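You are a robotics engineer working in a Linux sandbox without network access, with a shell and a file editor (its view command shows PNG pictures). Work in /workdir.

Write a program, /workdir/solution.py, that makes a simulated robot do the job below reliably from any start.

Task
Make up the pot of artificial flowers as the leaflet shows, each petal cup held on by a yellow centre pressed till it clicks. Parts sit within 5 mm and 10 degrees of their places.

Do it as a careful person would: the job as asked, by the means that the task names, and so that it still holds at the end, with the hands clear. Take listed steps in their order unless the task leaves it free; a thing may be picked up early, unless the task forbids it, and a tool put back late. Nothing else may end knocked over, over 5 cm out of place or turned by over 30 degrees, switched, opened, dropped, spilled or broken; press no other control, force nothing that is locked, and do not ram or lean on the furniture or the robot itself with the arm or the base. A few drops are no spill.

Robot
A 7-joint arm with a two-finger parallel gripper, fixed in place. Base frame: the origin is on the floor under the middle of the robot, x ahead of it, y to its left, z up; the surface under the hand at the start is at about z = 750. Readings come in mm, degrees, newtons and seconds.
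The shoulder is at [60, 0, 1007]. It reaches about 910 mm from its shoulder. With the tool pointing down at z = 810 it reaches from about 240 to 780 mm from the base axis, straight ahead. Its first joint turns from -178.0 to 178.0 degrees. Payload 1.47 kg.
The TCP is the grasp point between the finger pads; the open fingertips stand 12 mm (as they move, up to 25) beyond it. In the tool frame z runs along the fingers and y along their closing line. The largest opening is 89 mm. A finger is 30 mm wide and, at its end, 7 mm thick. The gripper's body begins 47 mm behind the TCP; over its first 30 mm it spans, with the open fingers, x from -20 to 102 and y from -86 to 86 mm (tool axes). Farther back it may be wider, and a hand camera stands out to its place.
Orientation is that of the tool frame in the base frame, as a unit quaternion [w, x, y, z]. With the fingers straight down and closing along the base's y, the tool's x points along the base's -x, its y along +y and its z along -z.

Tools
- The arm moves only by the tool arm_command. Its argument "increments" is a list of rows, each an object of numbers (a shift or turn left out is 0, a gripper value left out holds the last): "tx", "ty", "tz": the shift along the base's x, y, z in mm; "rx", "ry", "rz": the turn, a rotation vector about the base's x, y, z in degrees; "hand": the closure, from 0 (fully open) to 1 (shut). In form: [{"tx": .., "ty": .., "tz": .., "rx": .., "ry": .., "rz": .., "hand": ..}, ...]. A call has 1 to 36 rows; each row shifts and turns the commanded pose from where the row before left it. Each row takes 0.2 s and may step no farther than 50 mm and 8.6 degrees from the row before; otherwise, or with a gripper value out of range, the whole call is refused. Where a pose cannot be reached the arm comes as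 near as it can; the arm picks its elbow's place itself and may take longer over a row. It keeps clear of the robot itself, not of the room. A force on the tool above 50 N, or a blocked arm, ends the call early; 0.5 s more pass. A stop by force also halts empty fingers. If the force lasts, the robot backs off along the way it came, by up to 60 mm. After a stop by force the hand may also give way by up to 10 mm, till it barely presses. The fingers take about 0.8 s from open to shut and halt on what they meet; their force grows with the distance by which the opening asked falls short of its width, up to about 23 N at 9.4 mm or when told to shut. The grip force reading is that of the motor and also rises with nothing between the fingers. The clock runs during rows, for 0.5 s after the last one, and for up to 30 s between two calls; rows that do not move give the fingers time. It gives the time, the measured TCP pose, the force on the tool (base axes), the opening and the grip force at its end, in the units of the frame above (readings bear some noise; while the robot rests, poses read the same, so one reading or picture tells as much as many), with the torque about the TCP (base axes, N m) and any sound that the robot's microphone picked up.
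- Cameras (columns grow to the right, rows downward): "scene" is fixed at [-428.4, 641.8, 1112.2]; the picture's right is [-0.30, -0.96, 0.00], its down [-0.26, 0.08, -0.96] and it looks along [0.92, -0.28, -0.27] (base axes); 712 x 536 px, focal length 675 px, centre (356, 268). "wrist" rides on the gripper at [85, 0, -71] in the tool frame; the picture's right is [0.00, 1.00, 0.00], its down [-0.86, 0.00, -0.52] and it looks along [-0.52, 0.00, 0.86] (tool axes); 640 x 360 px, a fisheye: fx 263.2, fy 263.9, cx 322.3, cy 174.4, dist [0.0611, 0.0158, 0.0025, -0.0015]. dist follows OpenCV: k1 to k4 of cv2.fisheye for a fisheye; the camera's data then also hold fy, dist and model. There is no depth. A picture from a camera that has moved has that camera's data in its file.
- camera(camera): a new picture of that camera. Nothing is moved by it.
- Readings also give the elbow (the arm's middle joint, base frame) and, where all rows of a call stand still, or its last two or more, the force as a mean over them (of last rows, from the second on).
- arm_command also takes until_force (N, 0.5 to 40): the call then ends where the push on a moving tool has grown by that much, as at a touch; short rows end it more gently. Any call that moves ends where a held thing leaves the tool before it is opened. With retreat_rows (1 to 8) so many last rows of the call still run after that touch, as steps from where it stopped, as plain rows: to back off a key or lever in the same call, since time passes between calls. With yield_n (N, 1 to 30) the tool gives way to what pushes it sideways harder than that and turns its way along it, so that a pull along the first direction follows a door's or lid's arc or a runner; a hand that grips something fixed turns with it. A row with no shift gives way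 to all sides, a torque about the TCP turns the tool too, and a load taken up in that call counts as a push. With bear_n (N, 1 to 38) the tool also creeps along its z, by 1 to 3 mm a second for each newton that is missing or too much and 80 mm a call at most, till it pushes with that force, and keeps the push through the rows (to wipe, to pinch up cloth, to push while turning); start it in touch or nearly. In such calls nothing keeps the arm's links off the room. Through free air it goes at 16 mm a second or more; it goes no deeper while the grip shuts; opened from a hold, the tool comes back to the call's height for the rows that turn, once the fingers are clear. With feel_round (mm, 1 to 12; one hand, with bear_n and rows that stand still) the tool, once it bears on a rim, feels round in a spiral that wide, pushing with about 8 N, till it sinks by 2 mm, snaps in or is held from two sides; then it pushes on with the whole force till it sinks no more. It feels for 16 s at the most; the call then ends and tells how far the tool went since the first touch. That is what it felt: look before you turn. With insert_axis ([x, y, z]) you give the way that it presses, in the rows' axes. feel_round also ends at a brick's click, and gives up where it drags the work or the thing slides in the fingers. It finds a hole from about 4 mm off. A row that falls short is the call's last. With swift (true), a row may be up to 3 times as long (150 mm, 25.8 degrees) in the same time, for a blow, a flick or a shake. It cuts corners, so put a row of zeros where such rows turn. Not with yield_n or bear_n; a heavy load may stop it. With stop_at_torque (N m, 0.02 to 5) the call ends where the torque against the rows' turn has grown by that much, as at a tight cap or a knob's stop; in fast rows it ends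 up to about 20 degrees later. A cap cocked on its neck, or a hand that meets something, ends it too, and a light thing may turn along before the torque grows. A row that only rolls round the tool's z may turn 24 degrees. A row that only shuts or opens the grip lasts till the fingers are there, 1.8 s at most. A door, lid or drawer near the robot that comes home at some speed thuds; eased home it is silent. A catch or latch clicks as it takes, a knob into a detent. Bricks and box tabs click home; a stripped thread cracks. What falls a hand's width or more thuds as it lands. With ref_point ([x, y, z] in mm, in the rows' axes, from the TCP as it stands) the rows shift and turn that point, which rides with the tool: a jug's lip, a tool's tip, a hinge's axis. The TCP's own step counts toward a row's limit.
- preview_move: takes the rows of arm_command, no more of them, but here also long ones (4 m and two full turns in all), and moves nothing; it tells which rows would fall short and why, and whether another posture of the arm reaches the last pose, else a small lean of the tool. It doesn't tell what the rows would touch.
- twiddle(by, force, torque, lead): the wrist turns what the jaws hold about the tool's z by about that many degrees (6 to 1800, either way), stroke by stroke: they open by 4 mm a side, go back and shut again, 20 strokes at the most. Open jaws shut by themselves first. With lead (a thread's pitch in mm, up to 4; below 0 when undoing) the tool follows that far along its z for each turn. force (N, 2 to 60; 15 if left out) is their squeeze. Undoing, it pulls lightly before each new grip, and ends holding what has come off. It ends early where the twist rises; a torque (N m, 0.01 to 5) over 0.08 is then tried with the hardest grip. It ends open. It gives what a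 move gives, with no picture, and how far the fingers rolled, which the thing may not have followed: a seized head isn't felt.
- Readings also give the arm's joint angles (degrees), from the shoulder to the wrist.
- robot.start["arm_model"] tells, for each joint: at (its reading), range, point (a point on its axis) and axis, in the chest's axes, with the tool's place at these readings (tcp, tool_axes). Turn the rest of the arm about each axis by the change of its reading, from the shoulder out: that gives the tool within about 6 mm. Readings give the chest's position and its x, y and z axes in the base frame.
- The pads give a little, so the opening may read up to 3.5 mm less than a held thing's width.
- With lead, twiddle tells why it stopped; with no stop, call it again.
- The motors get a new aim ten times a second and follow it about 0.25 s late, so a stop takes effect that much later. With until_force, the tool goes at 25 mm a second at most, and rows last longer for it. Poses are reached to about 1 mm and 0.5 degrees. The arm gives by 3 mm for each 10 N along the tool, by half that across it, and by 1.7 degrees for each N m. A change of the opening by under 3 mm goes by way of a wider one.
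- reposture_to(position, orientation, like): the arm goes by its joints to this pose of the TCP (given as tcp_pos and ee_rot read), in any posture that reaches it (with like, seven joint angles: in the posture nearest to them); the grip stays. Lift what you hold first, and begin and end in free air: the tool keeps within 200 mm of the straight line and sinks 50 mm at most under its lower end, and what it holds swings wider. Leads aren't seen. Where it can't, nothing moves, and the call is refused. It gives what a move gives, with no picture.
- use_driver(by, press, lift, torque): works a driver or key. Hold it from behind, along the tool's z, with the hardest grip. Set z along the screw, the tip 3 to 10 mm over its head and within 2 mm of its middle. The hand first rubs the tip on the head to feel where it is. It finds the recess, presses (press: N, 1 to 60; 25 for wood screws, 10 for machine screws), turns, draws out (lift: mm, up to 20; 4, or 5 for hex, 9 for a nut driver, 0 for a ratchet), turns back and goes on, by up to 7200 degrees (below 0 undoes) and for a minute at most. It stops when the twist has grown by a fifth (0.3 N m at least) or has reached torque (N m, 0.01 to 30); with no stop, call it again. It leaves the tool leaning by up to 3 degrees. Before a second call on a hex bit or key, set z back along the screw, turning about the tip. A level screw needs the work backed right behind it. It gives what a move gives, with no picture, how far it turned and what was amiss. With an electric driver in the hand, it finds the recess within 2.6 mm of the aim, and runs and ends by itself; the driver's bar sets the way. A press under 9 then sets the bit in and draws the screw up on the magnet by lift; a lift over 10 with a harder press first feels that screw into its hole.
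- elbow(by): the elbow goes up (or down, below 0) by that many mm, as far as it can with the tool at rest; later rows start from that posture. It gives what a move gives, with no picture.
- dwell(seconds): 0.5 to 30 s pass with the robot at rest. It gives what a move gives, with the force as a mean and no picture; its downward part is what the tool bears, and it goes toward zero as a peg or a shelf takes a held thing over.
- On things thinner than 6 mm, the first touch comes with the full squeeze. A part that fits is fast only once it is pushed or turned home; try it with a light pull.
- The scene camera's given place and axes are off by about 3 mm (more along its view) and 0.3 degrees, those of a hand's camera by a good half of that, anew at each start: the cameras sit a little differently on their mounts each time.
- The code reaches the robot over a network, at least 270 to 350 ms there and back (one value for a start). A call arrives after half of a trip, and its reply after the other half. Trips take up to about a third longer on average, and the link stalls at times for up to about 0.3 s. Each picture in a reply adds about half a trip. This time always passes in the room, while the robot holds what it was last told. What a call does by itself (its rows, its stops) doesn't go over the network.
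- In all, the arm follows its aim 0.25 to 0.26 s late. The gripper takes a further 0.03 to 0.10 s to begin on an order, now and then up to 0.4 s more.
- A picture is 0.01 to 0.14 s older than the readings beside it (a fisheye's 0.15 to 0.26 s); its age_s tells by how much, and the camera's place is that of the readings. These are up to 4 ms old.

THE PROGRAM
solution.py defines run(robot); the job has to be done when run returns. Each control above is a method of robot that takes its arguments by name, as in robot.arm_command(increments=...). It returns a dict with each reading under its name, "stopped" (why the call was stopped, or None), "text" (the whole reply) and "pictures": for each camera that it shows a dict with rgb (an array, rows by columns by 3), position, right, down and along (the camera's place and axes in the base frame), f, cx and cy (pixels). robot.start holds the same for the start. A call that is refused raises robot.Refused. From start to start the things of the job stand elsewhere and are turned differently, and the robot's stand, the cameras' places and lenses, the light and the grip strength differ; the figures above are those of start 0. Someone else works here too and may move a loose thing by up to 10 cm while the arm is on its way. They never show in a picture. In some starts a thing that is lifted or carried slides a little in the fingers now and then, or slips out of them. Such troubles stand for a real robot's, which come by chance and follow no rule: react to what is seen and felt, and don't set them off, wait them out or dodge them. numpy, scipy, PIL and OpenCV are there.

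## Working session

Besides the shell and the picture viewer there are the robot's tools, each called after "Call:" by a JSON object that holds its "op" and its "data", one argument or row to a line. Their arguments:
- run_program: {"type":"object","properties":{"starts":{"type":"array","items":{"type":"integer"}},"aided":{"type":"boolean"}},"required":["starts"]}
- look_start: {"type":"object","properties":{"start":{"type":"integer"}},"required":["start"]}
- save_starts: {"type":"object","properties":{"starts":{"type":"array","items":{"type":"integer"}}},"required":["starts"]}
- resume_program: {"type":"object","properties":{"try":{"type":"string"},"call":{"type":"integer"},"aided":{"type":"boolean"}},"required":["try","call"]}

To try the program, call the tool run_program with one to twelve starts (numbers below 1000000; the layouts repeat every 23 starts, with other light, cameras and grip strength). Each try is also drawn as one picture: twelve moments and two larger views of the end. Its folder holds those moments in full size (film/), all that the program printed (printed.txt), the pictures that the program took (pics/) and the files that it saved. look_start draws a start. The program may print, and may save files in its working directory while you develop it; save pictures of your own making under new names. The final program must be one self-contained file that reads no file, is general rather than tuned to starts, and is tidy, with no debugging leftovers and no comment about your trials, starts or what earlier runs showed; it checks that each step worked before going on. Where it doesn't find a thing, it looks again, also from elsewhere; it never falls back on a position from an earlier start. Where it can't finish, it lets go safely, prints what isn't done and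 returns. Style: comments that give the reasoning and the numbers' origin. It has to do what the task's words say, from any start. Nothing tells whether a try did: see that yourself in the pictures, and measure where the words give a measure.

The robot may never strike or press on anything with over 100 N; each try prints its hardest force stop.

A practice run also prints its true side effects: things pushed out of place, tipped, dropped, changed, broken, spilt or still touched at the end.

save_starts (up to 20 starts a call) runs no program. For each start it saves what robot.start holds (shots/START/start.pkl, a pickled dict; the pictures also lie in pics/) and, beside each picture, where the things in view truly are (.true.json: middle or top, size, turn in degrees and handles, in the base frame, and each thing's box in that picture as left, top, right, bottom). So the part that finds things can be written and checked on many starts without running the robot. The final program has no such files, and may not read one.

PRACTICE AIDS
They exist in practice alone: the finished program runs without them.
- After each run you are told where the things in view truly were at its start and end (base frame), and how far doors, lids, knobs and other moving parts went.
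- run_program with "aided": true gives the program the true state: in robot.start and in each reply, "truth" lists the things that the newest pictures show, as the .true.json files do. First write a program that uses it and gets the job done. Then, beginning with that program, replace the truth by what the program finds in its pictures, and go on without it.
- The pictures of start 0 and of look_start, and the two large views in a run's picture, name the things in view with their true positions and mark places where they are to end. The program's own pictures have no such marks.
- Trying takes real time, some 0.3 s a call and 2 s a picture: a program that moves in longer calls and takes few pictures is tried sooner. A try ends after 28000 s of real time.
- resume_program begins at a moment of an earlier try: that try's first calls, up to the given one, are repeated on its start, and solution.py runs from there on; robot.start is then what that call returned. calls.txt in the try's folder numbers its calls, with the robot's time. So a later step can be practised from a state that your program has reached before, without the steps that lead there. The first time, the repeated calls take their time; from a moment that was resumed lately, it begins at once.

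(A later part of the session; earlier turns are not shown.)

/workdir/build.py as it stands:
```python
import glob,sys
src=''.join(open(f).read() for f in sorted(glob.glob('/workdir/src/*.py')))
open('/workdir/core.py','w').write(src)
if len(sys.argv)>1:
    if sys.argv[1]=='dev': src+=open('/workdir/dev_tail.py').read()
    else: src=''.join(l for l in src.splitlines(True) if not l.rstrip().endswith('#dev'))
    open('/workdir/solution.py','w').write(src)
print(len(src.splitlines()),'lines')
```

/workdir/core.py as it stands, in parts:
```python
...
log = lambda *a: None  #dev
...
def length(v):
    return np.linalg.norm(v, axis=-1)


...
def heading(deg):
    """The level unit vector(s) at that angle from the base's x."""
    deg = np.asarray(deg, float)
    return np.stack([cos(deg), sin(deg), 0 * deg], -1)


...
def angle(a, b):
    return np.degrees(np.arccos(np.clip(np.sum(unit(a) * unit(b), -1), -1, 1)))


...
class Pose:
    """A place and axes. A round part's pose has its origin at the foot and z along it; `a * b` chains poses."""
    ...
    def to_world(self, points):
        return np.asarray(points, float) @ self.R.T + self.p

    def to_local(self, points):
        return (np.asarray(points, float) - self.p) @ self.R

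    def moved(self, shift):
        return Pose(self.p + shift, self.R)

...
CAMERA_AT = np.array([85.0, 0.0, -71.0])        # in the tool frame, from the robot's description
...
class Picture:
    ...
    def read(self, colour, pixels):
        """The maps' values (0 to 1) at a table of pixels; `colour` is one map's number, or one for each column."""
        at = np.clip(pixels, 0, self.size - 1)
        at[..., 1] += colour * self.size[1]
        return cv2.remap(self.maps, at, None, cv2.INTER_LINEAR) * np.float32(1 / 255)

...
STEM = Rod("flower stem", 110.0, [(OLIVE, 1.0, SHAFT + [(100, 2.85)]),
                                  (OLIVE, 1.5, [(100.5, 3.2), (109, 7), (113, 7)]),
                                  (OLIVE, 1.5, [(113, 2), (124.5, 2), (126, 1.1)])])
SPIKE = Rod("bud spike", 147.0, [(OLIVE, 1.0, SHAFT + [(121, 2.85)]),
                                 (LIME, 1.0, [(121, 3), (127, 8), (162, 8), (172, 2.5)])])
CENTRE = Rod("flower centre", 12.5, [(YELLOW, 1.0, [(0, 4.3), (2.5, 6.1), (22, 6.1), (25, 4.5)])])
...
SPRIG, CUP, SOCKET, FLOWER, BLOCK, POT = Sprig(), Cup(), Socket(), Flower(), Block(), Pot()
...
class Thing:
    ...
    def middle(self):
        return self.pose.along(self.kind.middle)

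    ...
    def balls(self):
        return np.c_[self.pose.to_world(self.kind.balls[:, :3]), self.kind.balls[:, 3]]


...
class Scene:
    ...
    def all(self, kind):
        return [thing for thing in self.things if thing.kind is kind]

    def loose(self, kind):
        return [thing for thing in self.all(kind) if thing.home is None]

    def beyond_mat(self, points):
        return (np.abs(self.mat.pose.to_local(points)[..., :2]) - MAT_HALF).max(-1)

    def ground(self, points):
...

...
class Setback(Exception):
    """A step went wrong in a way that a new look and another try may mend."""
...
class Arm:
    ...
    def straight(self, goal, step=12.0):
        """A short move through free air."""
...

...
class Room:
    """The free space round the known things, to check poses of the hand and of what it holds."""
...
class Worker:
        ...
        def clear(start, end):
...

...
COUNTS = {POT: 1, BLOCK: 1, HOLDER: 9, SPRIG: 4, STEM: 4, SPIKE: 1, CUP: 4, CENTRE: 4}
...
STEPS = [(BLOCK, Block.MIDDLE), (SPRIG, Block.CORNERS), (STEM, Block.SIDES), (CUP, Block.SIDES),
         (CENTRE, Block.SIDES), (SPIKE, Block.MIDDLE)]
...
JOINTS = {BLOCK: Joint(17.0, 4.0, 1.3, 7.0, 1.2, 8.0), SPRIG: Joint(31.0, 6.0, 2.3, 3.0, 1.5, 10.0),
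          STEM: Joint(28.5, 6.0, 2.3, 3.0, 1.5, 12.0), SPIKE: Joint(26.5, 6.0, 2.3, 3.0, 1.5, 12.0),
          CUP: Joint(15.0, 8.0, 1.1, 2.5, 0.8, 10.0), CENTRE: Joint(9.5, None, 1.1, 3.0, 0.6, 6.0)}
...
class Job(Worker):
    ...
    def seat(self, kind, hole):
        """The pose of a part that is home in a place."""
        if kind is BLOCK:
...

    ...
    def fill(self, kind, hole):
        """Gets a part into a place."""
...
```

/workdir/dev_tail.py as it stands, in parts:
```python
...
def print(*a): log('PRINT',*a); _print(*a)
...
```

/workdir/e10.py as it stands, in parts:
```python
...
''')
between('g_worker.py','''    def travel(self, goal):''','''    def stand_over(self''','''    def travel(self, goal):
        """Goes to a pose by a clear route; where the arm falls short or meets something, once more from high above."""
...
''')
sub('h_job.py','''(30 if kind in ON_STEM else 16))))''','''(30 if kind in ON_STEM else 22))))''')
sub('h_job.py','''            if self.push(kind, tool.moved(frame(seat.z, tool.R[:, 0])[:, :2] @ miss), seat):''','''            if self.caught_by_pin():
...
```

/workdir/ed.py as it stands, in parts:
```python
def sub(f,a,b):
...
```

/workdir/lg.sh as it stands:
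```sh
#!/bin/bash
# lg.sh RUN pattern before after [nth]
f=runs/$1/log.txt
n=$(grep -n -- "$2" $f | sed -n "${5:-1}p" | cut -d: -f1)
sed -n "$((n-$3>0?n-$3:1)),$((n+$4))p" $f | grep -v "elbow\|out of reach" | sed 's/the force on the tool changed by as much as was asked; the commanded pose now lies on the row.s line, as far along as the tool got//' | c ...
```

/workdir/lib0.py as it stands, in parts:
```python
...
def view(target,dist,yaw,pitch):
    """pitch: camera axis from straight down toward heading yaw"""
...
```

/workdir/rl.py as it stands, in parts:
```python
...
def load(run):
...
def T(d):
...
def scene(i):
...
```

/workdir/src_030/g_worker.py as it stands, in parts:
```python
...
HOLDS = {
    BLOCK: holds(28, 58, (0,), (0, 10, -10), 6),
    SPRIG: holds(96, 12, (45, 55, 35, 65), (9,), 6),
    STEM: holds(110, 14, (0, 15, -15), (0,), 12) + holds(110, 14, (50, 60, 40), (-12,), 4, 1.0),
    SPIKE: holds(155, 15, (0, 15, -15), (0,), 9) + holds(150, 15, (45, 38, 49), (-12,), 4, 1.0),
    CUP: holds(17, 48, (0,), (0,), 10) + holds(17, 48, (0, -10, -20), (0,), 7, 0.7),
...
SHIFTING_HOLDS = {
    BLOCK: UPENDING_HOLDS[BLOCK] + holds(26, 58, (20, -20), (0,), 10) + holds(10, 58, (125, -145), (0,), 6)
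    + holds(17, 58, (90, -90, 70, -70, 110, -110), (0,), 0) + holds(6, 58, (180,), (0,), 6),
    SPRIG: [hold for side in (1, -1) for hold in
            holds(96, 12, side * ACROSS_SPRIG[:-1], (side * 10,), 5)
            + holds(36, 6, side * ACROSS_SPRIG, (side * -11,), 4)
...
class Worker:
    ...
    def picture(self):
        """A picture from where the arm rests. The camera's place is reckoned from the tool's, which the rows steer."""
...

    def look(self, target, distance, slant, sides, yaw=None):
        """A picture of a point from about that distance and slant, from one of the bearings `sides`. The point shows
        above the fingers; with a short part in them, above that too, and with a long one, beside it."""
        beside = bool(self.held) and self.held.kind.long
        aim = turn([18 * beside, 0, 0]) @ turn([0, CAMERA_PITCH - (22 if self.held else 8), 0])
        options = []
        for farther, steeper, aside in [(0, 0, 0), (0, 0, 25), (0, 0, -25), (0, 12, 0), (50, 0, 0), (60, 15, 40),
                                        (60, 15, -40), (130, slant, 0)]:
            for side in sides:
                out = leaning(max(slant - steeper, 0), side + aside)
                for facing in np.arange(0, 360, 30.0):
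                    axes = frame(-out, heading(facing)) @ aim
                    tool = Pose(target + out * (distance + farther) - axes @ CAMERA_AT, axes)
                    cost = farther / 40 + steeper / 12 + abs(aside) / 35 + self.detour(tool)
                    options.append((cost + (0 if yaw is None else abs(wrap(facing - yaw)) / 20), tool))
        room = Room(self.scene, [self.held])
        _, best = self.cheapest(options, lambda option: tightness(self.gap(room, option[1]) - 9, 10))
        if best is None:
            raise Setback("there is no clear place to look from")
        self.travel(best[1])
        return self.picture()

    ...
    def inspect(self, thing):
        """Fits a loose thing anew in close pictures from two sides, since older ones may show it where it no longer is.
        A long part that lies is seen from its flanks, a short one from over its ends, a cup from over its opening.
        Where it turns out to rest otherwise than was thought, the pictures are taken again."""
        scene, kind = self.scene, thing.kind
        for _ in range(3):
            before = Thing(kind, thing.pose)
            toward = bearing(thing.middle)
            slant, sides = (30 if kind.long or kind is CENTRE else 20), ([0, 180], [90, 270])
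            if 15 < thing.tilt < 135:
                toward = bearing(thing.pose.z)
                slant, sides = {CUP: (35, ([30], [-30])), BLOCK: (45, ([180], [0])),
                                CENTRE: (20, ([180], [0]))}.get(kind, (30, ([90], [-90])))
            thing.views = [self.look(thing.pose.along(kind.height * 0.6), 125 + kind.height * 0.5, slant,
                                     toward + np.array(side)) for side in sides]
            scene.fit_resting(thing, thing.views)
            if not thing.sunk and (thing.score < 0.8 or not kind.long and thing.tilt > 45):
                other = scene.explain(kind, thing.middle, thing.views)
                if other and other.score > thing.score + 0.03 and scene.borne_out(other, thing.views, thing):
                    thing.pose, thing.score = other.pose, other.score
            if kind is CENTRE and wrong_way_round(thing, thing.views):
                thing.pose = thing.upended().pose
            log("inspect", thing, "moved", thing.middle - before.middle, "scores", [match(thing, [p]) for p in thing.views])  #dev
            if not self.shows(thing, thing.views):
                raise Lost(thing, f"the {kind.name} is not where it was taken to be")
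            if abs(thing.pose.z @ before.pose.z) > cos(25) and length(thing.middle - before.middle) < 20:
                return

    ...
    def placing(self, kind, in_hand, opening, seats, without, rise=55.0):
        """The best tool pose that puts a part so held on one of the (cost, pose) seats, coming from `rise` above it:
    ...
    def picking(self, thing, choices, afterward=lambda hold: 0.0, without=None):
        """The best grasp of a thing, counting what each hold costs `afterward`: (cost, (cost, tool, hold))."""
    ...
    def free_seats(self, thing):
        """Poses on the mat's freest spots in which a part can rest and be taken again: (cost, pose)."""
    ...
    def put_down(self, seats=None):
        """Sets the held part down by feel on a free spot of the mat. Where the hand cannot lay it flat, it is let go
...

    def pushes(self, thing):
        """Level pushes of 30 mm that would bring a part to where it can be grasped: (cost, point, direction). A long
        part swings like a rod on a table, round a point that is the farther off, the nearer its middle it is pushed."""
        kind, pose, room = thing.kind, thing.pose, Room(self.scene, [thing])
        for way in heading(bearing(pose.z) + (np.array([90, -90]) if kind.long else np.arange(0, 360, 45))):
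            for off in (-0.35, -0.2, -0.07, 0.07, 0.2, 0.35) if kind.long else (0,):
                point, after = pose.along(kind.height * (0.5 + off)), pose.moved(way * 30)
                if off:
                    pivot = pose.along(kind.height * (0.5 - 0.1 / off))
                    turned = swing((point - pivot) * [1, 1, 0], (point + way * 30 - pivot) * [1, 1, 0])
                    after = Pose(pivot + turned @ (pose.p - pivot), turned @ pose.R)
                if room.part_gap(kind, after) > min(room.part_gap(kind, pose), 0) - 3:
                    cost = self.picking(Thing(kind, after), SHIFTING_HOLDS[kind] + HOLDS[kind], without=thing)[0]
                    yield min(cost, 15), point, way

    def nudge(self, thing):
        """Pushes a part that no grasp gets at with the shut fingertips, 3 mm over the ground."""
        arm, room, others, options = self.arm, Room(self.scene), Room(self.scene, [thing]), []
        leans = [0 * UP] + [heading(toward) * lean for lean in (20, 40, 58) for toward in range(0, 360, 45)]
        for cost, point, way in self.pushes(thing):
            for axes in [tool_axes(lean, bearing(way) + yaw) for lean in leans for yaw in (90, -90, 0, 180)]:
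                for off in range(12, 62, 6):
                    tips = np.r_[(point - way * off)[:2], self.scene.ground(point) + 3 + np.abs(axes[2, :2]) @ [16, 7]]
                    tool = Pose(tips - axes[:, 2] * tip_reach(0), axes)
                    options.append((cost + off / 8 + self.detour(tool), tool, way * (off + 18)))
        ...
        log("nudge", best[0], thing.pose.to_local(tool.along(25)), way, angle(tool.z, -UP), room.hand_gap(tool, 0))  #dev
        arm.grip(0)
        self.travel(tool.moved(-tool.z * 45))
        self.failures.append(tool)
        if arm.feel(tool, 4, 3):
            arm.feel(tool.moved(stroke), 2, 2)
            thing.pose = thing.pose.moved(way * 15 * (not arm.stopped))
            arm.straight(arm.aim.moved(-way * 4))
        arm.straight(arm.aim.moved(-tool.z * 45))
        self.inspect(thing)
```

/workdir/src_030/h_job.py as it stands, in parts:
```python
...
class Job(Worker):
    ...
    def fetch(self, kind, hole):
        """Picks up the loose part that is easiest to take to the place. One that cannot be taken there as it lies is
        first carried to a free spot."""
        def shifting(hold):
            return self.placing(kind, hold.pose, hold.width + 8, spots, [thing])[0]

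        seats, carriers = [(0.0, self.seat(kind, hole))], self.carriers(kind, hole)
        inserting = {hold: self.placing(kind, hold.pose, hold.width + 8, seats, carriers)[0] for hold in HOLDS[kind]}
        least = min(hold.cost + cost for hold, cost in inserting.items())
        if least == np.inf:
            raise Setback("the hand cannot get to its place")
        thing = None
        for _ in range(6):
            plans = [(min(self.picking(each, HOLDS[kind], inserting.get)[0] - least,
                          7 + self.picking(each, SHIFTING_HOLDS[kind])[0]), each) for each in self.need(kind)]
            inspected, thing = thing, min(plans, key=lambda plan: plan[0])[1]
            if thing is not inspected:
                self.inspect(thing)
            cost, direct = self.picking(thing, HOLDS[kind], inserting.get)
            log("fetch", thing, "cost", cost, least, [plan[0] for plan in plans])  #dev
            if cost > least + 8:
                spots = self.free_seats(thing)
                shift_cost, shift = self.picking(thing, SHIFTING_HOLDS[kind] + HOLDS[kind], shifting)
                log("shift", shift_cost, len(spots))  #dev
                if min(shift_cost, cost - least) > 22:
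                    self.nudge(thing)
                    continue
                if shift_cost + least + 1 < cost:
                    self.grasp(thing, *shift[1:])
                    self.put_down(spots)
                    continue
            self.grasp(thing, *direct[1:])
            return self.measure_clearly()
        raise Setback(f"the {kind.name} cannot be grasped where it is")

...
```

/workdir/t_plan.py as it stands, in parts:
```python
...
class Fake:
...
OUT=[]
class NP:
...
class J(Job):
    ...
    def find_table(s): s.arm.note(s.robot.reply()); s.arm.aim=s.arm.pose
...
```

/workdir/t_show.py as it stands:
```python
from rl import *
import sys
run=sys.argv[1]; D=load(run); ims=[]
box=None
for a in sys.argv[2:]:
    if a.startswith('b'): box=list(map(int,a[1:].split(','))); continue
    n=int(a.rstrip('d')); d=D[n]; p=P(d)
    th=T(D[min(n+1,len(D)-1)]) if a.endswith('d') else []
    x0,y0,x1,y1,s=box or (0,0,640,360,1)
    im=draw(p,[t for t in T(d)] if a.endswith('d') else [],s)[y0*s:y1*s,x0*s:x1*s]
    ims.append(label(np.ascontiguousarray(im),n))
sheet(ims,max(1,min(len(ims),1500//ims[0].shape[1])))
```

```bash
cd /workdir && cat src/f_arm.py; cat t_plan.py
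```

```text
# ---------------------------------------------------------------------------------------------------------- the arm

class Setback(Exception):
    """A step went wrong in a way that a new look and another try may mend."""


class Lost(Setback):
    """A thing is not where it was taken to be."""

    def __init__(self, thing, why):
        super().__init__(why)
        self.thing = thing


class Missing(Setback):
    """A thing is nowhere to be seen, so that another try is of no use."""


class Reach:
    """Inverse kinematics for the plain posture (elbow up, third joint at 0), to tell how well a pose can be reached."""

    def __init__(self, start):
        model = start["arm_model"]
        chest = Pose(start["chest position"], np.array(start["chest axes"]).T)
        self.at = np.array(model["at"], float)
        self.points, self.axes = chest.to_world(model["point"]), unit(model["axis"]) @ chest.R.T
        self.tool = chest * Pose(model["tcp"], frame(model["tool_axes"][2], np.array(model["tool_axes"][0])))

    def forward(self, joints):
        """The tool's places and axes for rows of joint angles, and the Jacobians (turns weighted as at 300 mm)."""
        shift, turned = np.zeros((len(joints), 3)), np.tile(np.eye(3), (len(joints), 1, 1))
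        points, axes = [], []
        for point, axis, change in zip(self.points, self.axes, (joints - self.at).T):
            points.append(shift + turned @ point)
            axes.append(turned @ axis)
            turned = turned @ turn(change[:, None] * axis)
            shift = points[-1] - turned @ point
        places = shift + turned @ self.tool.p
        columns = [np.c_[np.cross(axis, places - point), 300 * axis] for point, axis in zip(points, axes)]
        return places, turned @ self.tool.R, np.stack(columns, -1)

    def solve(self, poses):
        """Joint angles for the poses, and a cost: 0 in comfort, rising near a joint's end, a straight elbow or a
        straight wrist, and infinite out of reach."""
        places, axes = np.array([pose.p for pose in poses]), np.array([pose.R for pose in poses])
        wrists = places - WRIST_LENGTH * axes[..., 2] - self.points[0]
        joints = np.tile([0.0, 0, 0, 105, 0, 70, 0], (len(poses), 1))
        joints[:, 0] = bearing(wrists)
        joints[:, 6] = wrap(joints[:, 0] - twist(axes))
        for _ in range(22):
            at, turned, jacobian = self.forward(joints)
            error = np.c_[places - at, 300 * np.radians(turn_vector(axes @ np.swapaxes(turned, 1, 2)))]
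            jacobian[..., 2] = 0
            lifted = np.linalg.solve(jacobian @ np.swapaxes(jacobian, 1, 2) + 100 * np.eye(6), error[..., None])
            step = np.degrees(np.swapaxes(jacobian, 1, 2) @ lifted)[..., 0]
            joints += step / np.maximum(np.abs(step).max(1, keepdims=True) / 25, 1)
            if length(error).max() < 0.5:
                break
        joints = wrap(joints)
        strain = np.max([ramp(joints[:, 3], 45, 18), ramp(joints[:, 3], 168, 180.5), ramp(joints[:, 5], 28, 10),
                         ramp(joints[:, 5], 145, 168), ramp(np.abs(joints[:, 4]), 95, 140),
                         ramp(np.abs(joints[:, 6]), 150, 170), ramp(np.abs(joints[:, 1]), 85, 110)], 0)
        return joints, np.where((length(error) < 1) & (strain < 1), 4 * strain ** 2, np.inf)

    def sweep(self, start, end, step, turn_step, eased=True):
        """Poses on the way between two sets of joint angles, the start left out. Joints that turn evenly stay within
        their ranges, so all of the way is in reach."""
        places, axes, _ = self.forward(np.linspace(start, end, 11))
        turned = length(turn_vector(axes[1:] @ np.swapaxes(axes[:-1], 1, 2)))
        rows = 10 * max(length(np.diff(places, axis=0)).max() / step, turned.max() / turn_step)
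        return list(map(Pose, *self.forward(start + (end - start) * shares(rows, eased)[:, None])[:2]))


def twist(axes):
    """The bearing that the tool's x has once the tool is swung to point straight down."""
    return np.degrees(np.arctan2(axes[..., 1, 0] + axes[..., 0, 1], axes[..., 0, 0] - axes[..., 1, 1]))


def tool_axes(lean, yaw):
    """Tool axes from straight down with x at that bearing, then swung by the level rotation vector `lean`."""
    return turn(lean) @ frame(-UP, heading(yaw))


def shares(rows, eased):
    """How much of a way is done after each row. Easing in and out keeps the lagging arm on the way."""
    count = int(rows * (np.pi / 2 if eased else 1) + 0.999) or 1
    even = np.arange(1, count + 1) / count
    return (1 - cos(180 * even)) / 2 if eased else even


def leg(start, goal, step, turn_step, eased=True):
    """Poses on the straight way from start to goal, the start left out."""
    change = turn_vector(goal.R @ start.R.T)
    return [Pose(start.p + (goal.p - start.p) * share, turn(change * share) @ start.R)
            for share in shares(max(length(goal.p - start.p) / step, length(change) / turn_step), eased)]


class Arm:
    """Moves and readings. `aim` is the commanded pose, from which the rows count; `pose` is the measured one."""

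    def __init__(self, robot):
        self.robot = robot
        self.reach = Reach(robot.start)
        self.holding = False
        self.wary = False               # the room or the held part is not as known, so that every move goes by feel
        self.note(robot.start)
        self.aim = self.pose

    def note(self, reply):
        w, x, y, z = reply["ee_rot"]
        self.pose = Pose(reply["tcp_pos"], Rotation.from_quat([x, y, z, w]).as_matrix())
        self.opening, self.joints = reply["width"], reply["joint angles"]
        self.force, self.elbow = np.array(reply["wrist_force"]), np.array(reply["elbow"])
        self.stopped, self.text = reply["stopped"], reply["text"]

    def call(self, control, **arguments):
        try:
            self.note(getattr(self.robot, control)(**arguments))
        except self.robot.Refused as why:
            raise Setback(f"the robot refused a move ({why})")

    def follow(self, poses, until_force=None):
        """Commands the poses in turn. False if the robot stopped early."""
        limit = {"until_force": until_force or 6} if until_force or self.wary else {}
        for first in range(0, len(poses), 36):
            start, some = self.aim, poses[first:first + 36]
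            changes = [np.r_[b.p - a.p, turn_vector(b.R @ a.R.T)] for a, b in zip([start] + some, some)]
            rows = [dict(zip(("tx", "ty", "tz", "rx", "ry", "rz"), map(float, change))) for change in changes]
            self.call("arm_command", increments=rows, **limit)
            self.aim = some[-1]
            if self.stopped:
                # After a touch the commanded pose stays on its line, where the tool has got to.
                way = unit(self.aim.p - start.p)
                on_line = Pose(start.p + way * (way @ (self.pose.p - start.p)), self.aim.R)
                self.aim = on_line if until_force else self.pose
            self.check_hold()
            if self.stopped:
                self.wary = self.wary or not until_force
                return False
        return True

    def check_hold(self):
        """The thinnest thing to hold is a 4 mm pin, and the pads give by up to 3.5 mm on it."""
        if self.holding and self.opening < 1.5:
            self.holding = False
            raise Setback("it slipped out of the fingers")

    def straight(self, goal, step=12.0):
        """A short move through free air."""
        if not self.follow(leg(self.aim, goal, step, 5.0)):
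            raise Setback(f"the arm was stopped: {self.stopped}")

    def feel(self, goal, step, force):
        """A straight move that ends at a touch, by `step` mm a row (0.2 s). True if nothing was touched."""
        return self.follow(leg(self.aim, goal, step, 2.0, eased=False), until_force=force)

    def settle(self, goal, point, free, tolerance):
        """Nudges until a point (tool frame) is where the goal pose has it, but for an error along `free`. The joints
        stick and slip, so each nudge lands anew within about 1 mm, while the reading is good to 0.1 mm."""
        for _ in range(12):
            error = goal.to_world(point) - self.pose.to_world(point)
            if length(error - free * (free @ error)) < tolerance and length(error) < 1.5:
                break
            self.aim = self.aim.moved(-0.6 * error)
            self.follow([goal])
            tolerance += 0.03

    def grip(self, opening):
        closure = float(np.clip(1 - opening / FULL_OPENING, 0, 1))
        self.call("arm_command", increments=[{"hand": closure}])

    def raise_elbow(self):
        """The elbow drifts sideways from move to move. It is brought up again before it gets near things or takes a
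        joint to its end."""
        shoulder = self.reach.points[1]
        line = self.pose.along(-WRIST_LENGTH) - shoulder
        if angle(np.cross(line, self.elbow - shoulder), np.cross(line, UP)) > 30:
            self.call("elbow", by=150)

    def swing_to(self, goal):
        """Goes by the joints into the plain posture. The path is not known, so both ends have to be high."""
        joints, _ = self.reach.solve([goal])
        x, y, z, w = map(float, Rotation.from_matrix(goal.R).as_quat())
        self.call("reposture_to", position=goal.p.tolist(), orientation=[w, x, y, z], like=joints[0].tolist())
        self.aim = self.pose if self.stopped else goal
        self.check_hold()


class Room:
    """The free space round the known things, to check poses of the hand and of what it holds."""
    FAR = 20.0

    def __init__(self, scene, without=()):
        self.scene = scene
        balls = [np.array([[0, 0, 0, 0.0]])] + [thing.balls() for thing in scene.things if thing not in without]
        if scene.leaflet:
            # The face is checked as a plane; its rim could reach in between the corners of the hand's boxes.
            share = np.linspace(0, 1, 50)[:, None]
            top, side = leaning(LEAFLET_LEAN, 0) * LEAFLET_SLOPE, heading(90) * LEAFLET_HALF
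            rim = np.r_[top * share + side, top * share - side, top + side * (2 * share - 1)]
            balls.append(np.c_[scene.leaflet.pose.to_world(rim), np.full(len(rim), 4.0)])
        self.balls = np.concatenate(balls)
        self.tree = cKDTree(self.balls[:, :3])

    def flat_gap(self, points, radii=0.0):
        """The gap to the table, the mat and the leaflet. The ground's height is known best, so it counts 4 mm more."""
        ground = np.where(self.scene.beyond_mat(points) < 4, MAT_Z, TABLE_Z)
        gaps = points[:, 2] - ground + 4
        if self.scene.leaflet:
            gaps = np.minimum(gaps, self.scene.before_leaflet(points) - 3)
        return (gaps - radii).min()

    def hand_gap(self, tool, opening):
        boxes = hand_boxes(opening)
        local = tool.to_local(self.balls[:, :3])
        local[:, 1] = np.abs(local[:, 1])
        near = ((local > boxes[:, 0].min(0) - self.FAR) & (local < boxes[:, 1].max(0) + self.FAR)).all(1)
        beyond = np.maximum(boxes[:, 0] - local[near, None], local[near, None] - boxes[:, 1])
        gaps = length(np.maximum(beyond, 0)) + np.minimum(beyond.max(-1), 0) - self.balls[near, 3:]
        return min(gaps.min(initial=self.FAR), self.flat_gap(tool.to_world(box_corners(boxes).reshape(-1, 3))))

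    def part_gap(self, kind, pose):
        points, radii = pose.to_world(kind.balls[:, :3]), kind.balls[:, 3]
        distances, which = self.tree.query(points)
        return min((distances - radii - self.balls[which, 3]).min(), self.flat_gap(points, radii), self.FAR)
from rl import *
import sys
st0=pickle.load(open('shots/7/start.pkl','rb'))
class Fake:
    class Refused(Exception): pass
    def __init__(s): 
        s.start=st0; s.p=Pose([460,200,1110],tool_axes(heading(-65)*24,25)); s.w=88.9; s.gw=0; s.t=0; s.J=[0]*7; s.reach=Reach(st0); s.job=None
    def reply(s):
        x,y,z,w=Rotation.from_matrix(s.p.R).as_quat(); s.J=s.reach.solve([s.p])[0][0]
        return {'ee_rot':[w,x,y,z],'tcp_pos':s.p.p,'width':s.w,'joint angles':s.J,'wrist_force':[0,0,0],'elbow':[*(s.p.p[:2]*.2+[48,0]),1300],'stopped':None,'text':''}
    def arm_command(s,increments,**k):
        for r in increments:
            assert length(np.array([r.get(a,0) for a in('tx','ty','tz')]))<50 and length(np.array([r.get(a,0) for a in('rx','ry','rz')]))<8.6, r
            s.p=Pose(s.p.p+[r.get(a,0) for a in('tx','ty','tz')],turn([r.get(a,0) for a in('rx','ry','rz')])@s.p.R)
            if 'hand' in r: s.w=88.9*(1-r['hand']) if r['hand']<1 else s.gw
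        s.t+=.2*len(increments)+.9; return s.reply()
    def elbow(s,by): return s.reply()
    def reposture_to(s,position,orientation,like):
        w,x,y,z=orientation; s.p=Pose(position,Rotation.from_quat([x,y,z,w]).as_matrix()); s.t+=4; return s.reply()
OUT=[]
class NP:
    tool=Pose([0,0,0])
    def without(s,a): return s
Scene.fit_resting=staticmethod(lambda *a,**k:None); Scene.explain=lambda *a:None
class J(Job):
    def clear_route(s,g,a):
        r=super().clear_route(g,a)
        if a<14 or (r and len(r)>4): OUT.append('R%d/%d'%(a,len(r or [])))
        return r
    def picture(s): s.robot.t+=.6; return NP()
    def shows(s,*a): return True
    def calibrate(s): pass
    def nudge(s,t):
        p=t.pose; s.inspect=lambda t:None; super().nudge(t); del s.inspect; OUT.append('NUDGED'); t.pose=Pose(p.p+(t.pose.p-p.p)*2,p.R)
    def measure_held(s,p): return True
    def track_pot(s,*p): return True
    def track_stem(s,h,p): return True
    def check(s,t): pass
    def search(s,t): pass
    def grasp(s,t,tool,hold): s.robot.gw=hold.width; OUT.append('%s'%(hold.name[:3],) if hold not in HOLDS[t.kind][:2] else ''); super().grasp(t,tool,hold)
    def push(s,kind,tool,seat): s.arm.feel(tool,1.5,3); return True
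    def find_table(s): s.arm.note(s.robot.reply()); s.arm.aim=s.arm.pose
    def need(s,k):
        if not s.scene.loose(k): raise Setback('none')
        return s.scene.loose(k)
    def put_down(s,seats=None):
        t=s.held; super().put_down(seats); OUT.append('->t%d'%t.tilt)
        if t.kind is CENTRE and t.tilt>100: t.pose=set_on_mat(CENTRE,t.middle,frame(leaning(90,bearing(t.pose.z)),UP))
def lg(*a):
    if a[0]=='==' and OUT and OUT[-1].startswith(('!!','|')): return
    if a[0]=='==': OUT.append('|'+a[1].split()[-1][:3])
    if a[0]=='fetch': OUT.append('%.1f'%a[3])
    if a[0]=='shift': OUT.append('SHIFT%.1f/%d'%a[1:3])
    if a[0]=='nudge': OUT.append('nudge%s'%(a[1:],))
    if a[0].startswith('travel'): OUT.append('REPOSTURE')
core.wrong_way_round=lambda *a:False; core.match=lambda *a:0; core.log=lg; core.print=lambda s: OUT.append('!!'+s[-22:]) if not any(o=='!!'+s[-22:] for o in OUT[-6:]) else None
if __name__=='__main__':
  for i in map(int,sys.argv[1:]):
    OUT.clear(); t0=time.process_time(); r=Fake(); j=J(r); j.scene=scene(i)
    for c in j.scene.all(CENTRE):
        if c.tilt>45 and j.scene.beyond_mat(c.pose.p)>j.scene.beyond_mat(c.pose.along(25)): c.pose=c.pose*Pose(UP*25,turn(EAST*180))
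    for c in j.scene.all(CENTRE):
        if c.tilt<10: c.pose=Pose([*c.pose.p[:2],758 if c.pose.p[2]>755 else 750])
    for c in j.scene.all(CUP):
        if j.scene.beyond_mat(c.pose.p)<-10: c.pose=Pose([*c.pose.p[:2],758])
    j.make_up()
    print(i,'cpu %.0f robot %.0f'%(time.process_time()-t0,r.t),' '.join(o for o in OUT if o)[:520],flush=True)
```

```bash
cd /workdir && cat > t_moved.py <<'EOF'
from t_plan import *
rng=np.random.default_rng(int(sys.argv[2]))
K={'centre':CENTRE,'cup':CUP,'sprig':SPRIG,'block':BLOCK}[sys.argv[1]]
for i in map(int,sys.argv[3:]):
    OUT.clear(); t0=time.process_time(); r=Fake(); j=J(r); j.scene=sc=scene(i); j.find_table()
    holes=dict(STEPS)[K]; hole=holes[-1]
    for kind,hs in STEPS[:-1]:
        if STEPS.index((kind,hs))>[k for k,_ in STEPS].index(K): break
        for h in hs:
            L=sc.loose(kind); t=L[rng.integers(len(L))]
            if kind is K and h==hole: last=t; continue
            t.pose=j.seat(kind,h); t.home=h; t.sunk=JOINTS[kind].way if kind.long else 0
    room=Room(sc,[last]); p0=last.pose
    tall=[t for t in sc.things if t.kind in (STEM,SPIKE) and t.home is None]
    for n in range(3000):
        last.pose=p0.moved(heading(rng.uniform(0,360))*rng.uniform(30,100))
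        b=last.balls(); d=cKDTree(room.balls[room.balls[:,2]<800][:,:2]).query(b[:,:2])[0].min()
        near=min([length((t.pose.p-last.middle)[:2]) for t in tall]+[999])
        if sc.beyond_mat(b[:,:3]).max()<0 and d>10 and np.abs(sc.all(POT)[0].pose.to_local(b[:,:3])[:,:2]).max(1).min()>50 and (near<65 or n>2000 and d<25): break
    else: print(i,'none'); continue
    ok=True
    try: j.fill(K,hole)
    except Setback as e: ok=str(e)[-25:]
    print(i,ok,'near %.0f d %.0f'%(near,d),'cpu %.0f robot %.0f'%(time.process_time()-t0,r.t),' '.join(o if not o.startswith('nudge') else 'nudge' for o in OUT if o)[:200],flush=True)
EOF
python build.py; (timeout 560 python t_moved.py cup 1 $(seq 0 22) > v/m_cup.txt 2>&1 &) ; timeout 560 python t_moved.py centre 1 $(seq 0 22) > v/m_centre.txt 2>&1; sleep 5; cat v/m_cup.txt v/m_centre.txt
```

```text
2236 lines
0 True near 57 d 22 cpu 1 robot 43 |cup 2.9 (17, -10, 0)
1 True near 62 d 29 cpu 1 robot 72 |cup R14/5 1.6 R14/6
Traceback (most recent call last):
  File "/workdir/t_moved.py", line 10, in <module>
    L=sc.loose(kind); t=L[rng.integers(len(L))]
                          ~~~~~~~~~~~~^^^^^^^^
  File "numpy/random/_generator.pyx", line 677, in numpy.random._generator.Generator.integers
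  File "numpy/random/_bounded_integers.pyx", line 1334, in numpy.random._bounded_integers._rand_int64
ValueError: high <= 0
0 True near 51 d 34 cpu 1 robot 46 |cen 2.3
1 none
Traceback (most recent call last):
  File "/workdir/t_moved.py", line 10, in <module>
    L=sc.loose(kind); t=L[rng.integers(len(L))]
                          ~~~~~~~~~~~~^^^^^^^^
  File "numpy/random/_generator.pyx", line 677, in numpy.random._generator.Generator.integers
  File "numpy/random/_bounded_integers.pyx", line 1334, in numpy.random._bounded_integers._rand_int64
ValueError: high <= 0
```

```bash
cd /workdir && python - <<'EOF'
from rl import *
from collections import Counter
for i in range(23):
    try: sc=scene(i)
    except Exception as e: print(i,e); continue
    c=Counter(t.kind.name for t in sc.things); print(i,[c[k.name] for k in COUNTS],end='; ')
EOF
```

```text
0 [1, 1, 9, 4, 4, 1, 4, 4]; 1 [1, 1, 9, 4, 4, 1, 4, 4]; 2 [1, 1, 9, 4, 4, 1, 3, 4]; 3 [1, 1, 9, 4, 4, 1, 4, 4]; 4 [1, 1, 9, 4, 4, 1, 4, 4]; 5 [1, 1, 9, 4, 4, 1, 4, 4]; 6 [1, 1, 9, 4, 4, 1, 4, 4]; 7 [1, 1, 9, 4, 4, 1, 4, 4]; 8 [1, 1, 9, 4, 4, 1, 4, 4]; 9 [1, 1, 9, 4, 4, 1, 4, 4]; 10 [1, 1, 9, 4, 4, 1, 4, 4]; 11 [1, 1, 9, 4, 4, 1, 4, 4]; 12 [1, 1, 9, 4, 4, 1, 4, 4]; 13 [1, 1, 9, 4, 4, 1, 4, 4]; 14 [1, 1, 9, 4, 4, 1, 4, 4]; 15 [1, 1, 9, 4, 4, 1, 4, 4]; 16 [1, 1, 9, 4, 4, 1, 4, 4]; 17 [1, 1, 9, 4, 4, 1, 4, 4]; 18 [1, 1, 9, 4, 4, 1, 4, 4]; 19 [1, 1, 9, 4, 4, 1, 4, 4]; 20 [1, 1, 9, 4, 4, 1, 4, 4]; 21 [1, 1, 9, 4, 4, 1, 4, 4]; 22 [1, 1, 9, 4, 4, 1, 4, 4]; 
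```

```bash
cd /workdir && L="0 1 $(seq 3 22)"; (timeout 560 python t_moved.py cup 1 $L $L > v/m_cup.txt 2>&1 &) ; timeout 560 python t_moved.py centre 1 $L $L > v/m_centre.txt 2>&1; sleep 25; grep -c True v/m_cup.txt v/m_centre.txt; grep -v none v/m_cup.txt | grep  -v "True.*|cup [0-9.]*\( (.*)\)\?$"| cut -c1-170;  grep -v none v/m_centre.txt | grep -v "True.*|cen [0-9.]*\( (.*)\)\?$" | cut -c1-170
```

```text
v/m_cup.txt:19
v/m_centre.txt:19
1 True near 62 d 29 cpu 1 robot 72 |cup R14/5 1.6 R14/6
5 True near 148 d 18 cpu 8 robot 84 |cup inf SHIFT6.0/23 (17, 15, 0) ->t0 1.0
7 True near 61 d 23 cpu 9 robot 48 |cup 10.2 SHIFT7.8/23 (17, -20, 0) R14/5
8 True near 57 d 21 cpu 1 robot 47 |cup 2.8 (17, -10, 0) R14/6
10 True near 65 d 26 cpu 3 robot 48 |cup 6.9 (17, -20, 0) R14/6
11 True near 58 d 25 cpu 6 robot 91 |cup inf SHIFT2.3/23 (17, 15, 0) ->t0 1.0
17 True near 53 d 19 cpu 6 robot 88 |cup inf SHIFT2.0/23 (17, 15, 0) ->t0 1.0
21 True near 55 d 19 cpu 2 robot 50 |cup R14/5 3.8 (17, -10, 0) R14/5
22 True near 64 d 29 cpu 8 robot 101 |cup inf SHIFT4.6/23 (17, 15, 0) ->t0 1.8
0 True near 235 d 17 cpu 12 robot 106 |cup inf SHIFT6.2/23 (17, 30, 0) R14/5 R14/7 ->t0 1.0
9 True near 46 d 29 cpu 1 robot 56 |cen R14/5 2.7 (18, 24, 9) R14/6
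17 True near 38 d 25 cpu 3 robot 47 |cen 6.8 (18, -30, -9) R14/5
3 True near 41 d 27 cpu 2 robot 52 |cen 5.2 (18, -30, -9) R14/6
16 True near 34 d 20 cpu 11 robot 94 |cen inf SHIFT2.5/39 (20, 28, -11.5) R14/6 ->t0 1.8 R14/7
21 True near 55 d 41 cpu 1 robot 49 |cen 2.0 R14/5
22 True near 58 d 41 cpu 2 robot 53 |cen R14/5 2.3
```

```bash
cd /workdir && cat > t_case.py <<'EOF'
from t_plan import *
# t_case.py RUN picture layout kind hole
D=load(sys.argv[1]); d=D[int(sys.argv[2])]
OUT.clear(); r=Fake(); j=J(r); j.scene=sc=scene(int(sys.argv[3])); j.find_table()
sc.things=T(d)
K={'centre':CENTRE,'cup':CUP,'sprig':SPRIG,'block':BLOCK}[sys.argv[4]]
print([ (t.middle.round(),round(t.tilt)) for t in sc.loose(K)], sc.mat.pose.p, sc.mat.pose.yaw)
try: j.fill(K,eval(sys.argv[5]))
except Setback as e: print(e)
print(OUT)
EOF
python t_case.py 030_start128 126 13 cup "(0,-1)"
```

```text
[(array([465., 476., 765.]), 0)] [316.41898155 463.36602434 758.        ] 46.14881372633088
the petal cup cannot be grasped where it is
['|cup', 'inf', 'SHIFTinf/23']
```

```bash
cd /workdir && python - <<'EOF'
from ed import *
sub('g_worker.py','''        for farther, steeper, aside in [(0, 0, 0), (0, 0, 25), (0, 0, -25), (0, 12, 0), (50, 0, 0), (60, 15, 40),
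                                        (60, 15, -40), (130, slant, 0)]:''','''        for farther, steeper, aside in [(0, 0, 0), (0, 0, 25), (0, 0, -25), (0, 12, 0), (50, 0, 0), (60, 15, 40),
                                        (60, 15, -40), (120, 0, 0), (170, 0, 0), (130, slant, 0)]:''')
sub('g_worker.py','''            if not thing.sunk and (thing.score < 0.8 or not kind.long and thing.tilt > 45):
''','''            # Pictures from much the same side tell no heights, and so not which way up a part is.
            apart = angle(*(view.camera.p - thing.middle for view in thing.views)) > 12
            if apart and not thing.sunk and (thing.score < 0.8 or not kind.long and thing.tilt > 45):
''')
sub('g_worker.py','''    def pushes(self, thing):''','''    def shifting(self, thing):
        """The best way to carry a part to a free spot: its cost, the (cost, tool, hold) of the grasp, and the spots."""
        kind, spots = thing.kind, self.free_seats(thing)
        cost, grasp = self.picking(thing, SHIFTING_HOLDS[kind] + HOLDS[kind],
                                   lambda hold: self.placing(kind, hold.pose, hold.width + 8, spots, [thing])[0])
        return cost, grasp, spots

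    def make_way(self, thing):
        """Carries off the loose part that is most in the way of the hand as it reaches for a thing."""
        def cost(part, without=None):
            return self.picking(part, SHIFTING_HOLDS[part.kind] + HOLDS[part.kind], without=without)[0]

        near = [part for kind in HOLDS for part in self.scene.loose(kind)
                if part is not thing and length(part.middle - thing.middle) < 200]
        other = min(near, key=lambda part: cost(thing, part) + cost(part), default=None)
        log("make way", other, cost(thing, other), cost(thing))  #dev
        if cost(thing, other) < cost(thing) - 2:
            self.inspect(other)
            _, grasp, spots = self.shifting(other)
            if grasp:
                self.grasp(other, *grasp[1:])
                return self.put_down(spots)
        raise Setback(f"the {thing.kind.name} cannot be grasped where it is")

    def pushes(self, thing):''')
sub('g_worker.py','''        """Pushes a part that no grasp gets at with the shut fingertips, 3 mm over the ground."""''','''        """Pushes a part that no grasp gets at with the shut fingertips, 3 mm over the ground. False if they cannot get
        at it either."""''')
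sub('g_worker.py','''        if best is None:
            raise Setback(f"the {thing.kind.name} cannot be grasped where it is")
        _, tool, stroke = best''','''        if best is None:
            return False
        _, tool, stroke = best''')
sub('g_worker.py','''        arm.straight(arm.aim.moved(-tool.z * 45))
        self.inspect(thing)''','''        arm.straight(arm.aim.moved(-tool.z * 45))
        self.inspect(thing)
        return True''')
sub('h_job.py','''        first carried to a free spot."""
        def shifting(hold):
            return self.placing(kind, hold.pose, hold.width + 8, spots, [thing])[0]

''','''        first carried to a free spot; one that cannot be grasped at all is nudged, or else given room."""
''')
sub('h_job.py','''        for _ in range(6):
            plans''','''        for attempt in range(6):
            plans''')
sub('h_job.py','''                spots = self.free_seats(thing)
                shift_cost, shift = self.picking(thing, SHIFTING_HOLDS[kind] + HOLDS[kind], shifting)
''','''                shift_cost, shift, spots = self.shifting(thing)
''')
sub('h_job.py','''                    self.nudge(thing)
                    continue''','''                    if attempt == 3 or not self.nudge(thing):
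                        self.make_way(thing)
                    continue''')
EOF
python - <<'EOF'
import re
s=open('/workdir/t_plan.py').read()
s=s.replace("s.inspect=lambda t:None; super().nudge(t); del s.inspect; OUT.append('NUDGED'); t.pose=Pose(p.p+(t.pose.p-p.p)*2,p.R)","s.inspect=lambda t:None; o=super().nudge(t); del s.inspect; OUT.append('NUDGED' if o else 'nonudge'); t.pose=Pose(p.p+(t.pose.p-p.p)*2,p.R); return o")
s=s.replace("def picture(s): s.robot.t+=.6; return NP()","def picture(s): s.robot.t+=.6; p=NP(); p.camera=Pose(s.arm.pose.to_world(CAMERA_AT)); return p")
s=s.replace("    if a[0]=='nudge'","    if a[0]=='make way': OUT.append('WAY %s %.1f %.1f'%(a[1] and a[1].kind.name,a[2],a[3]))\n    if a[0]=='nudge'")
open('/workdir/t_plan.py','w').write(s)
EOF
python build.py; cat >> t_case.py <<'EOF'
EOF
sed -i 's/^try: j.fill(K,eval(sys.argv\[5\]))/t=sc.loose(K)[0]; j.inspect(t); print([(round(length(v.camera.p-t.middle)),round(angle(v.camera.p-t.middle,UP)),round(bearing(v.camera.p-t.middle))) for v in t.views])\ntry: j.fill(K,eval(sys.argv[5]))/' t_case.py; time python t_case.py 030_start128 126 13 cup "(0,-1)"
```

```text
2261 lines
[(array([465., 476., 765.]), 0)] [316.41898155 463.36602434 758.        ] 46.14881372633088
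[(264, 19, 46), (264, 19, -44)]
['|cup', 'inf', 'SHIFTinf/23', 'nonudge', 'WAY bud spike 0.7 inf', '(150, 45, -12)', '->t88', '3.1', '(17, -20, 0)', 'R14/5']
real	0m48.707s
user	0m44.570s
sys	0m2.080s
```

```bash
cd /workdir && ./lg.sh 030_start115 "does not show in the fingers" 8 8 1; echo; ./lg.sh 030_start115 "does not show in the fingers" 8 14 2
```

```text
c106 p33 == leaf sprig (-1 -1)
c112 p35 inspect <sprig [225.6 593.7 773.3] t74.5 b-100 s0.96> moved [-0.0 0.2 -0.8] scores (0.94 0.98)
c112 p35 fetch <sprig [225.6 593.7 773.3] t74.5 b-100 s0.96> cost 2.05 0.30 (1.78 6.17)
c115 p36 pregrasp <sprig [225.6 593.7 773.3] t74.5 b-100 s0.96> scores (0.94 0.98 0.95)
c117 p36 grasp (96 65 9 6 14) width 11.70 force [-1.1 0.2 0.4] err [-0.9 0.4 -0.2]
c119 p37 held <sprig [208.0 593.9 792.3] t74.6 b-99 s0.86> foot [0.4 -1.5 0.2] turn 0.80 (0.86 0.86) shows 0.00
c121 p38 held <sprig [159.7 619.0 790.7] t74.0 b-100 s0.84> foot [0.3 -1.4 1.4] turn 0.85 (0.84 0.85) shows 0.00
c123 p39 held <sprig [84.7 568.8 790.9] t73.5 b-99 s0.86> foot [0.1 -1.4 2.3] turn 1.27 (0.86 0.86) shows 0.00
c123 p39 PRINT Setback: the leaf sprig does not show in the fingers.
c129 p39 put down leaf sprig [412.6 343.3 764.1] 78.00 at [0.5 0.1 -1.0] True
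c136 p41 inspect <sprig [424.2 293.9 772.4] t75.5 b-73 s0.95> moved [-0.9 0.6 -2.0] scores (0.92 0.98)
c136 p41 == leaf sprig (-1 -1)
c140 p43 inspect <sprig [424.0 293.8 772.6] t75.4 b-73 s0.95> moved [-0.2 -0.1 0.2] scores (0.92 0.98)
c140 p43 fetch <sprig [424.0 293.8 772.6] t75.4 b-73 s0.95> cost 1.05 0.30 (0.75 6.07)
c143 p44 pregrasp <sprig [424.0 293.8 772.6] t75.4 b-73 s0.95> scores (0.92 0.98 0.97)
c145 p44 grasp (96 45 9 6 14) width 11.70 force [-0.7 -0.4 0.2] err [-0.5 -0.9 0.3]
c148 p45 held <sprig [422.0 268.5 798.0] t76.3 b-73 s0.79> foot [1.8 -0.3 -1.1] turn 1.19 (0.79 0.79) shows 0.77

c159 p47 == leaf sprig (1 -1)
c164 p49 inspect <sprig [295.2 510.3 772.5] t75.5 b-88 s0.94> moved [-0.2 0.3 -0.3] scores (0.90 0.98)
c164 p49 fetch <sprig [295.2 510.3 772.5] t75.5 b-88 s0.94> cost 7.04 0.30 (5.89)
c167 p50 pregrasp <sprig [295.2 510.3 772.5] t75.5 b-88 s0.94> scores (0.90 0.98 0.98)
c170 p50 grasp (96 65 9 6 8) width 11.40 force [0.3 0.4 0.9] err [1.1 -0.7 0.3]
c172 p51 held <sprig [283.9 500.2 790.1] t74.8 b-88 s0.86> foot [0.2 -1.3 1.6] turn 1.05 (0.86 0.85) shows 0.00
c174 p52 held <sprig [283.6 524.7 830.7] t74.5 b-88 s0.86> foot [-0.2 -1.2 2.1] turn 1.30 (0.86 0.83) shows 0.00
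c176 p53 held <sprig [209.9 574.8 830.0] t74.8 b-88 s0.87> foot [0.1 -1.0 1.5] turn 0.91 (0.87 0.85) shows 0.00
c176 p53 PRINT Setback: the leaf sprig does not show in the fingers.
c182 p53 put down leaf sprig [412.6 343.3 764.1] 78.00 at [-0.3 0.7 2.5] True
c189 p55 inspect <sprig [422.3 291.9 772.2] t75.8 b-75 s0.96> moved [-3.2 -1.6 -2.3] scores (0.93 0.99)
c189 p55 == leaf sprig (1 -1)
c193 p57 inspect <sprig [422.1 292.1 772.4] t75.9 b-75 s0.94> moved [-0.2 0.3 0.2] scores (0.89 0.99)
c193 p57 fetch <sprig [422.1 292.1 772.4] t75.9 b-75 s0.94> cost 1.06 0.30 (0.76)
c196 p58 pregrasp <sprig [422.1 292.1 772.4] t75.9 b-75 s0.94> scores (0.89 0.99 0.92)
c201 p58 grasp (96 45 9 6 14) width 11.50 force [-0.5 -0.4 0.3] err [0.1 -0.1 0.2]
c204 p59 held <sprig [420.3 268.2 797.3] t75.3 b-75 s0.78> foot [-0.2 0.2 0.6] turn 0.40 (0.78 0.79) shows 0.77
c206 p60 track <holes [411.7 413.4 819.0] t0.0 b41 s0.69> [-0.9 -0.1 0.0] 0.11 0.79 1
c211 p60 push leaf sprig foot [-0.1 -1.5 0.5] force [0.3 0.5 -0.5] True ()
c215 p61 check <sprig [452.7 411.0 853.9] t32.3 b-3 s0.94> [1.8 0.7 -1.0]
c215 p61 == flower stem (1 0)
c220 p63 inspect <stem [356.2 618.7 824.4] t0.4 b-71 s0.79> moved [-0.2 0.4 0.0] scores (0.89 0.82)
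c220 p63 fetch <stem [356.2 618.7 824.4] t0.4 b-71 s0.79> cost 0.91 0.86 (0.09 1.22 1.17 0.09)
```

```bash
cd /workdir && python t_show.py 030_start115 37d 38d 39d 51d 52d 53d
```

```text
(no output)
```

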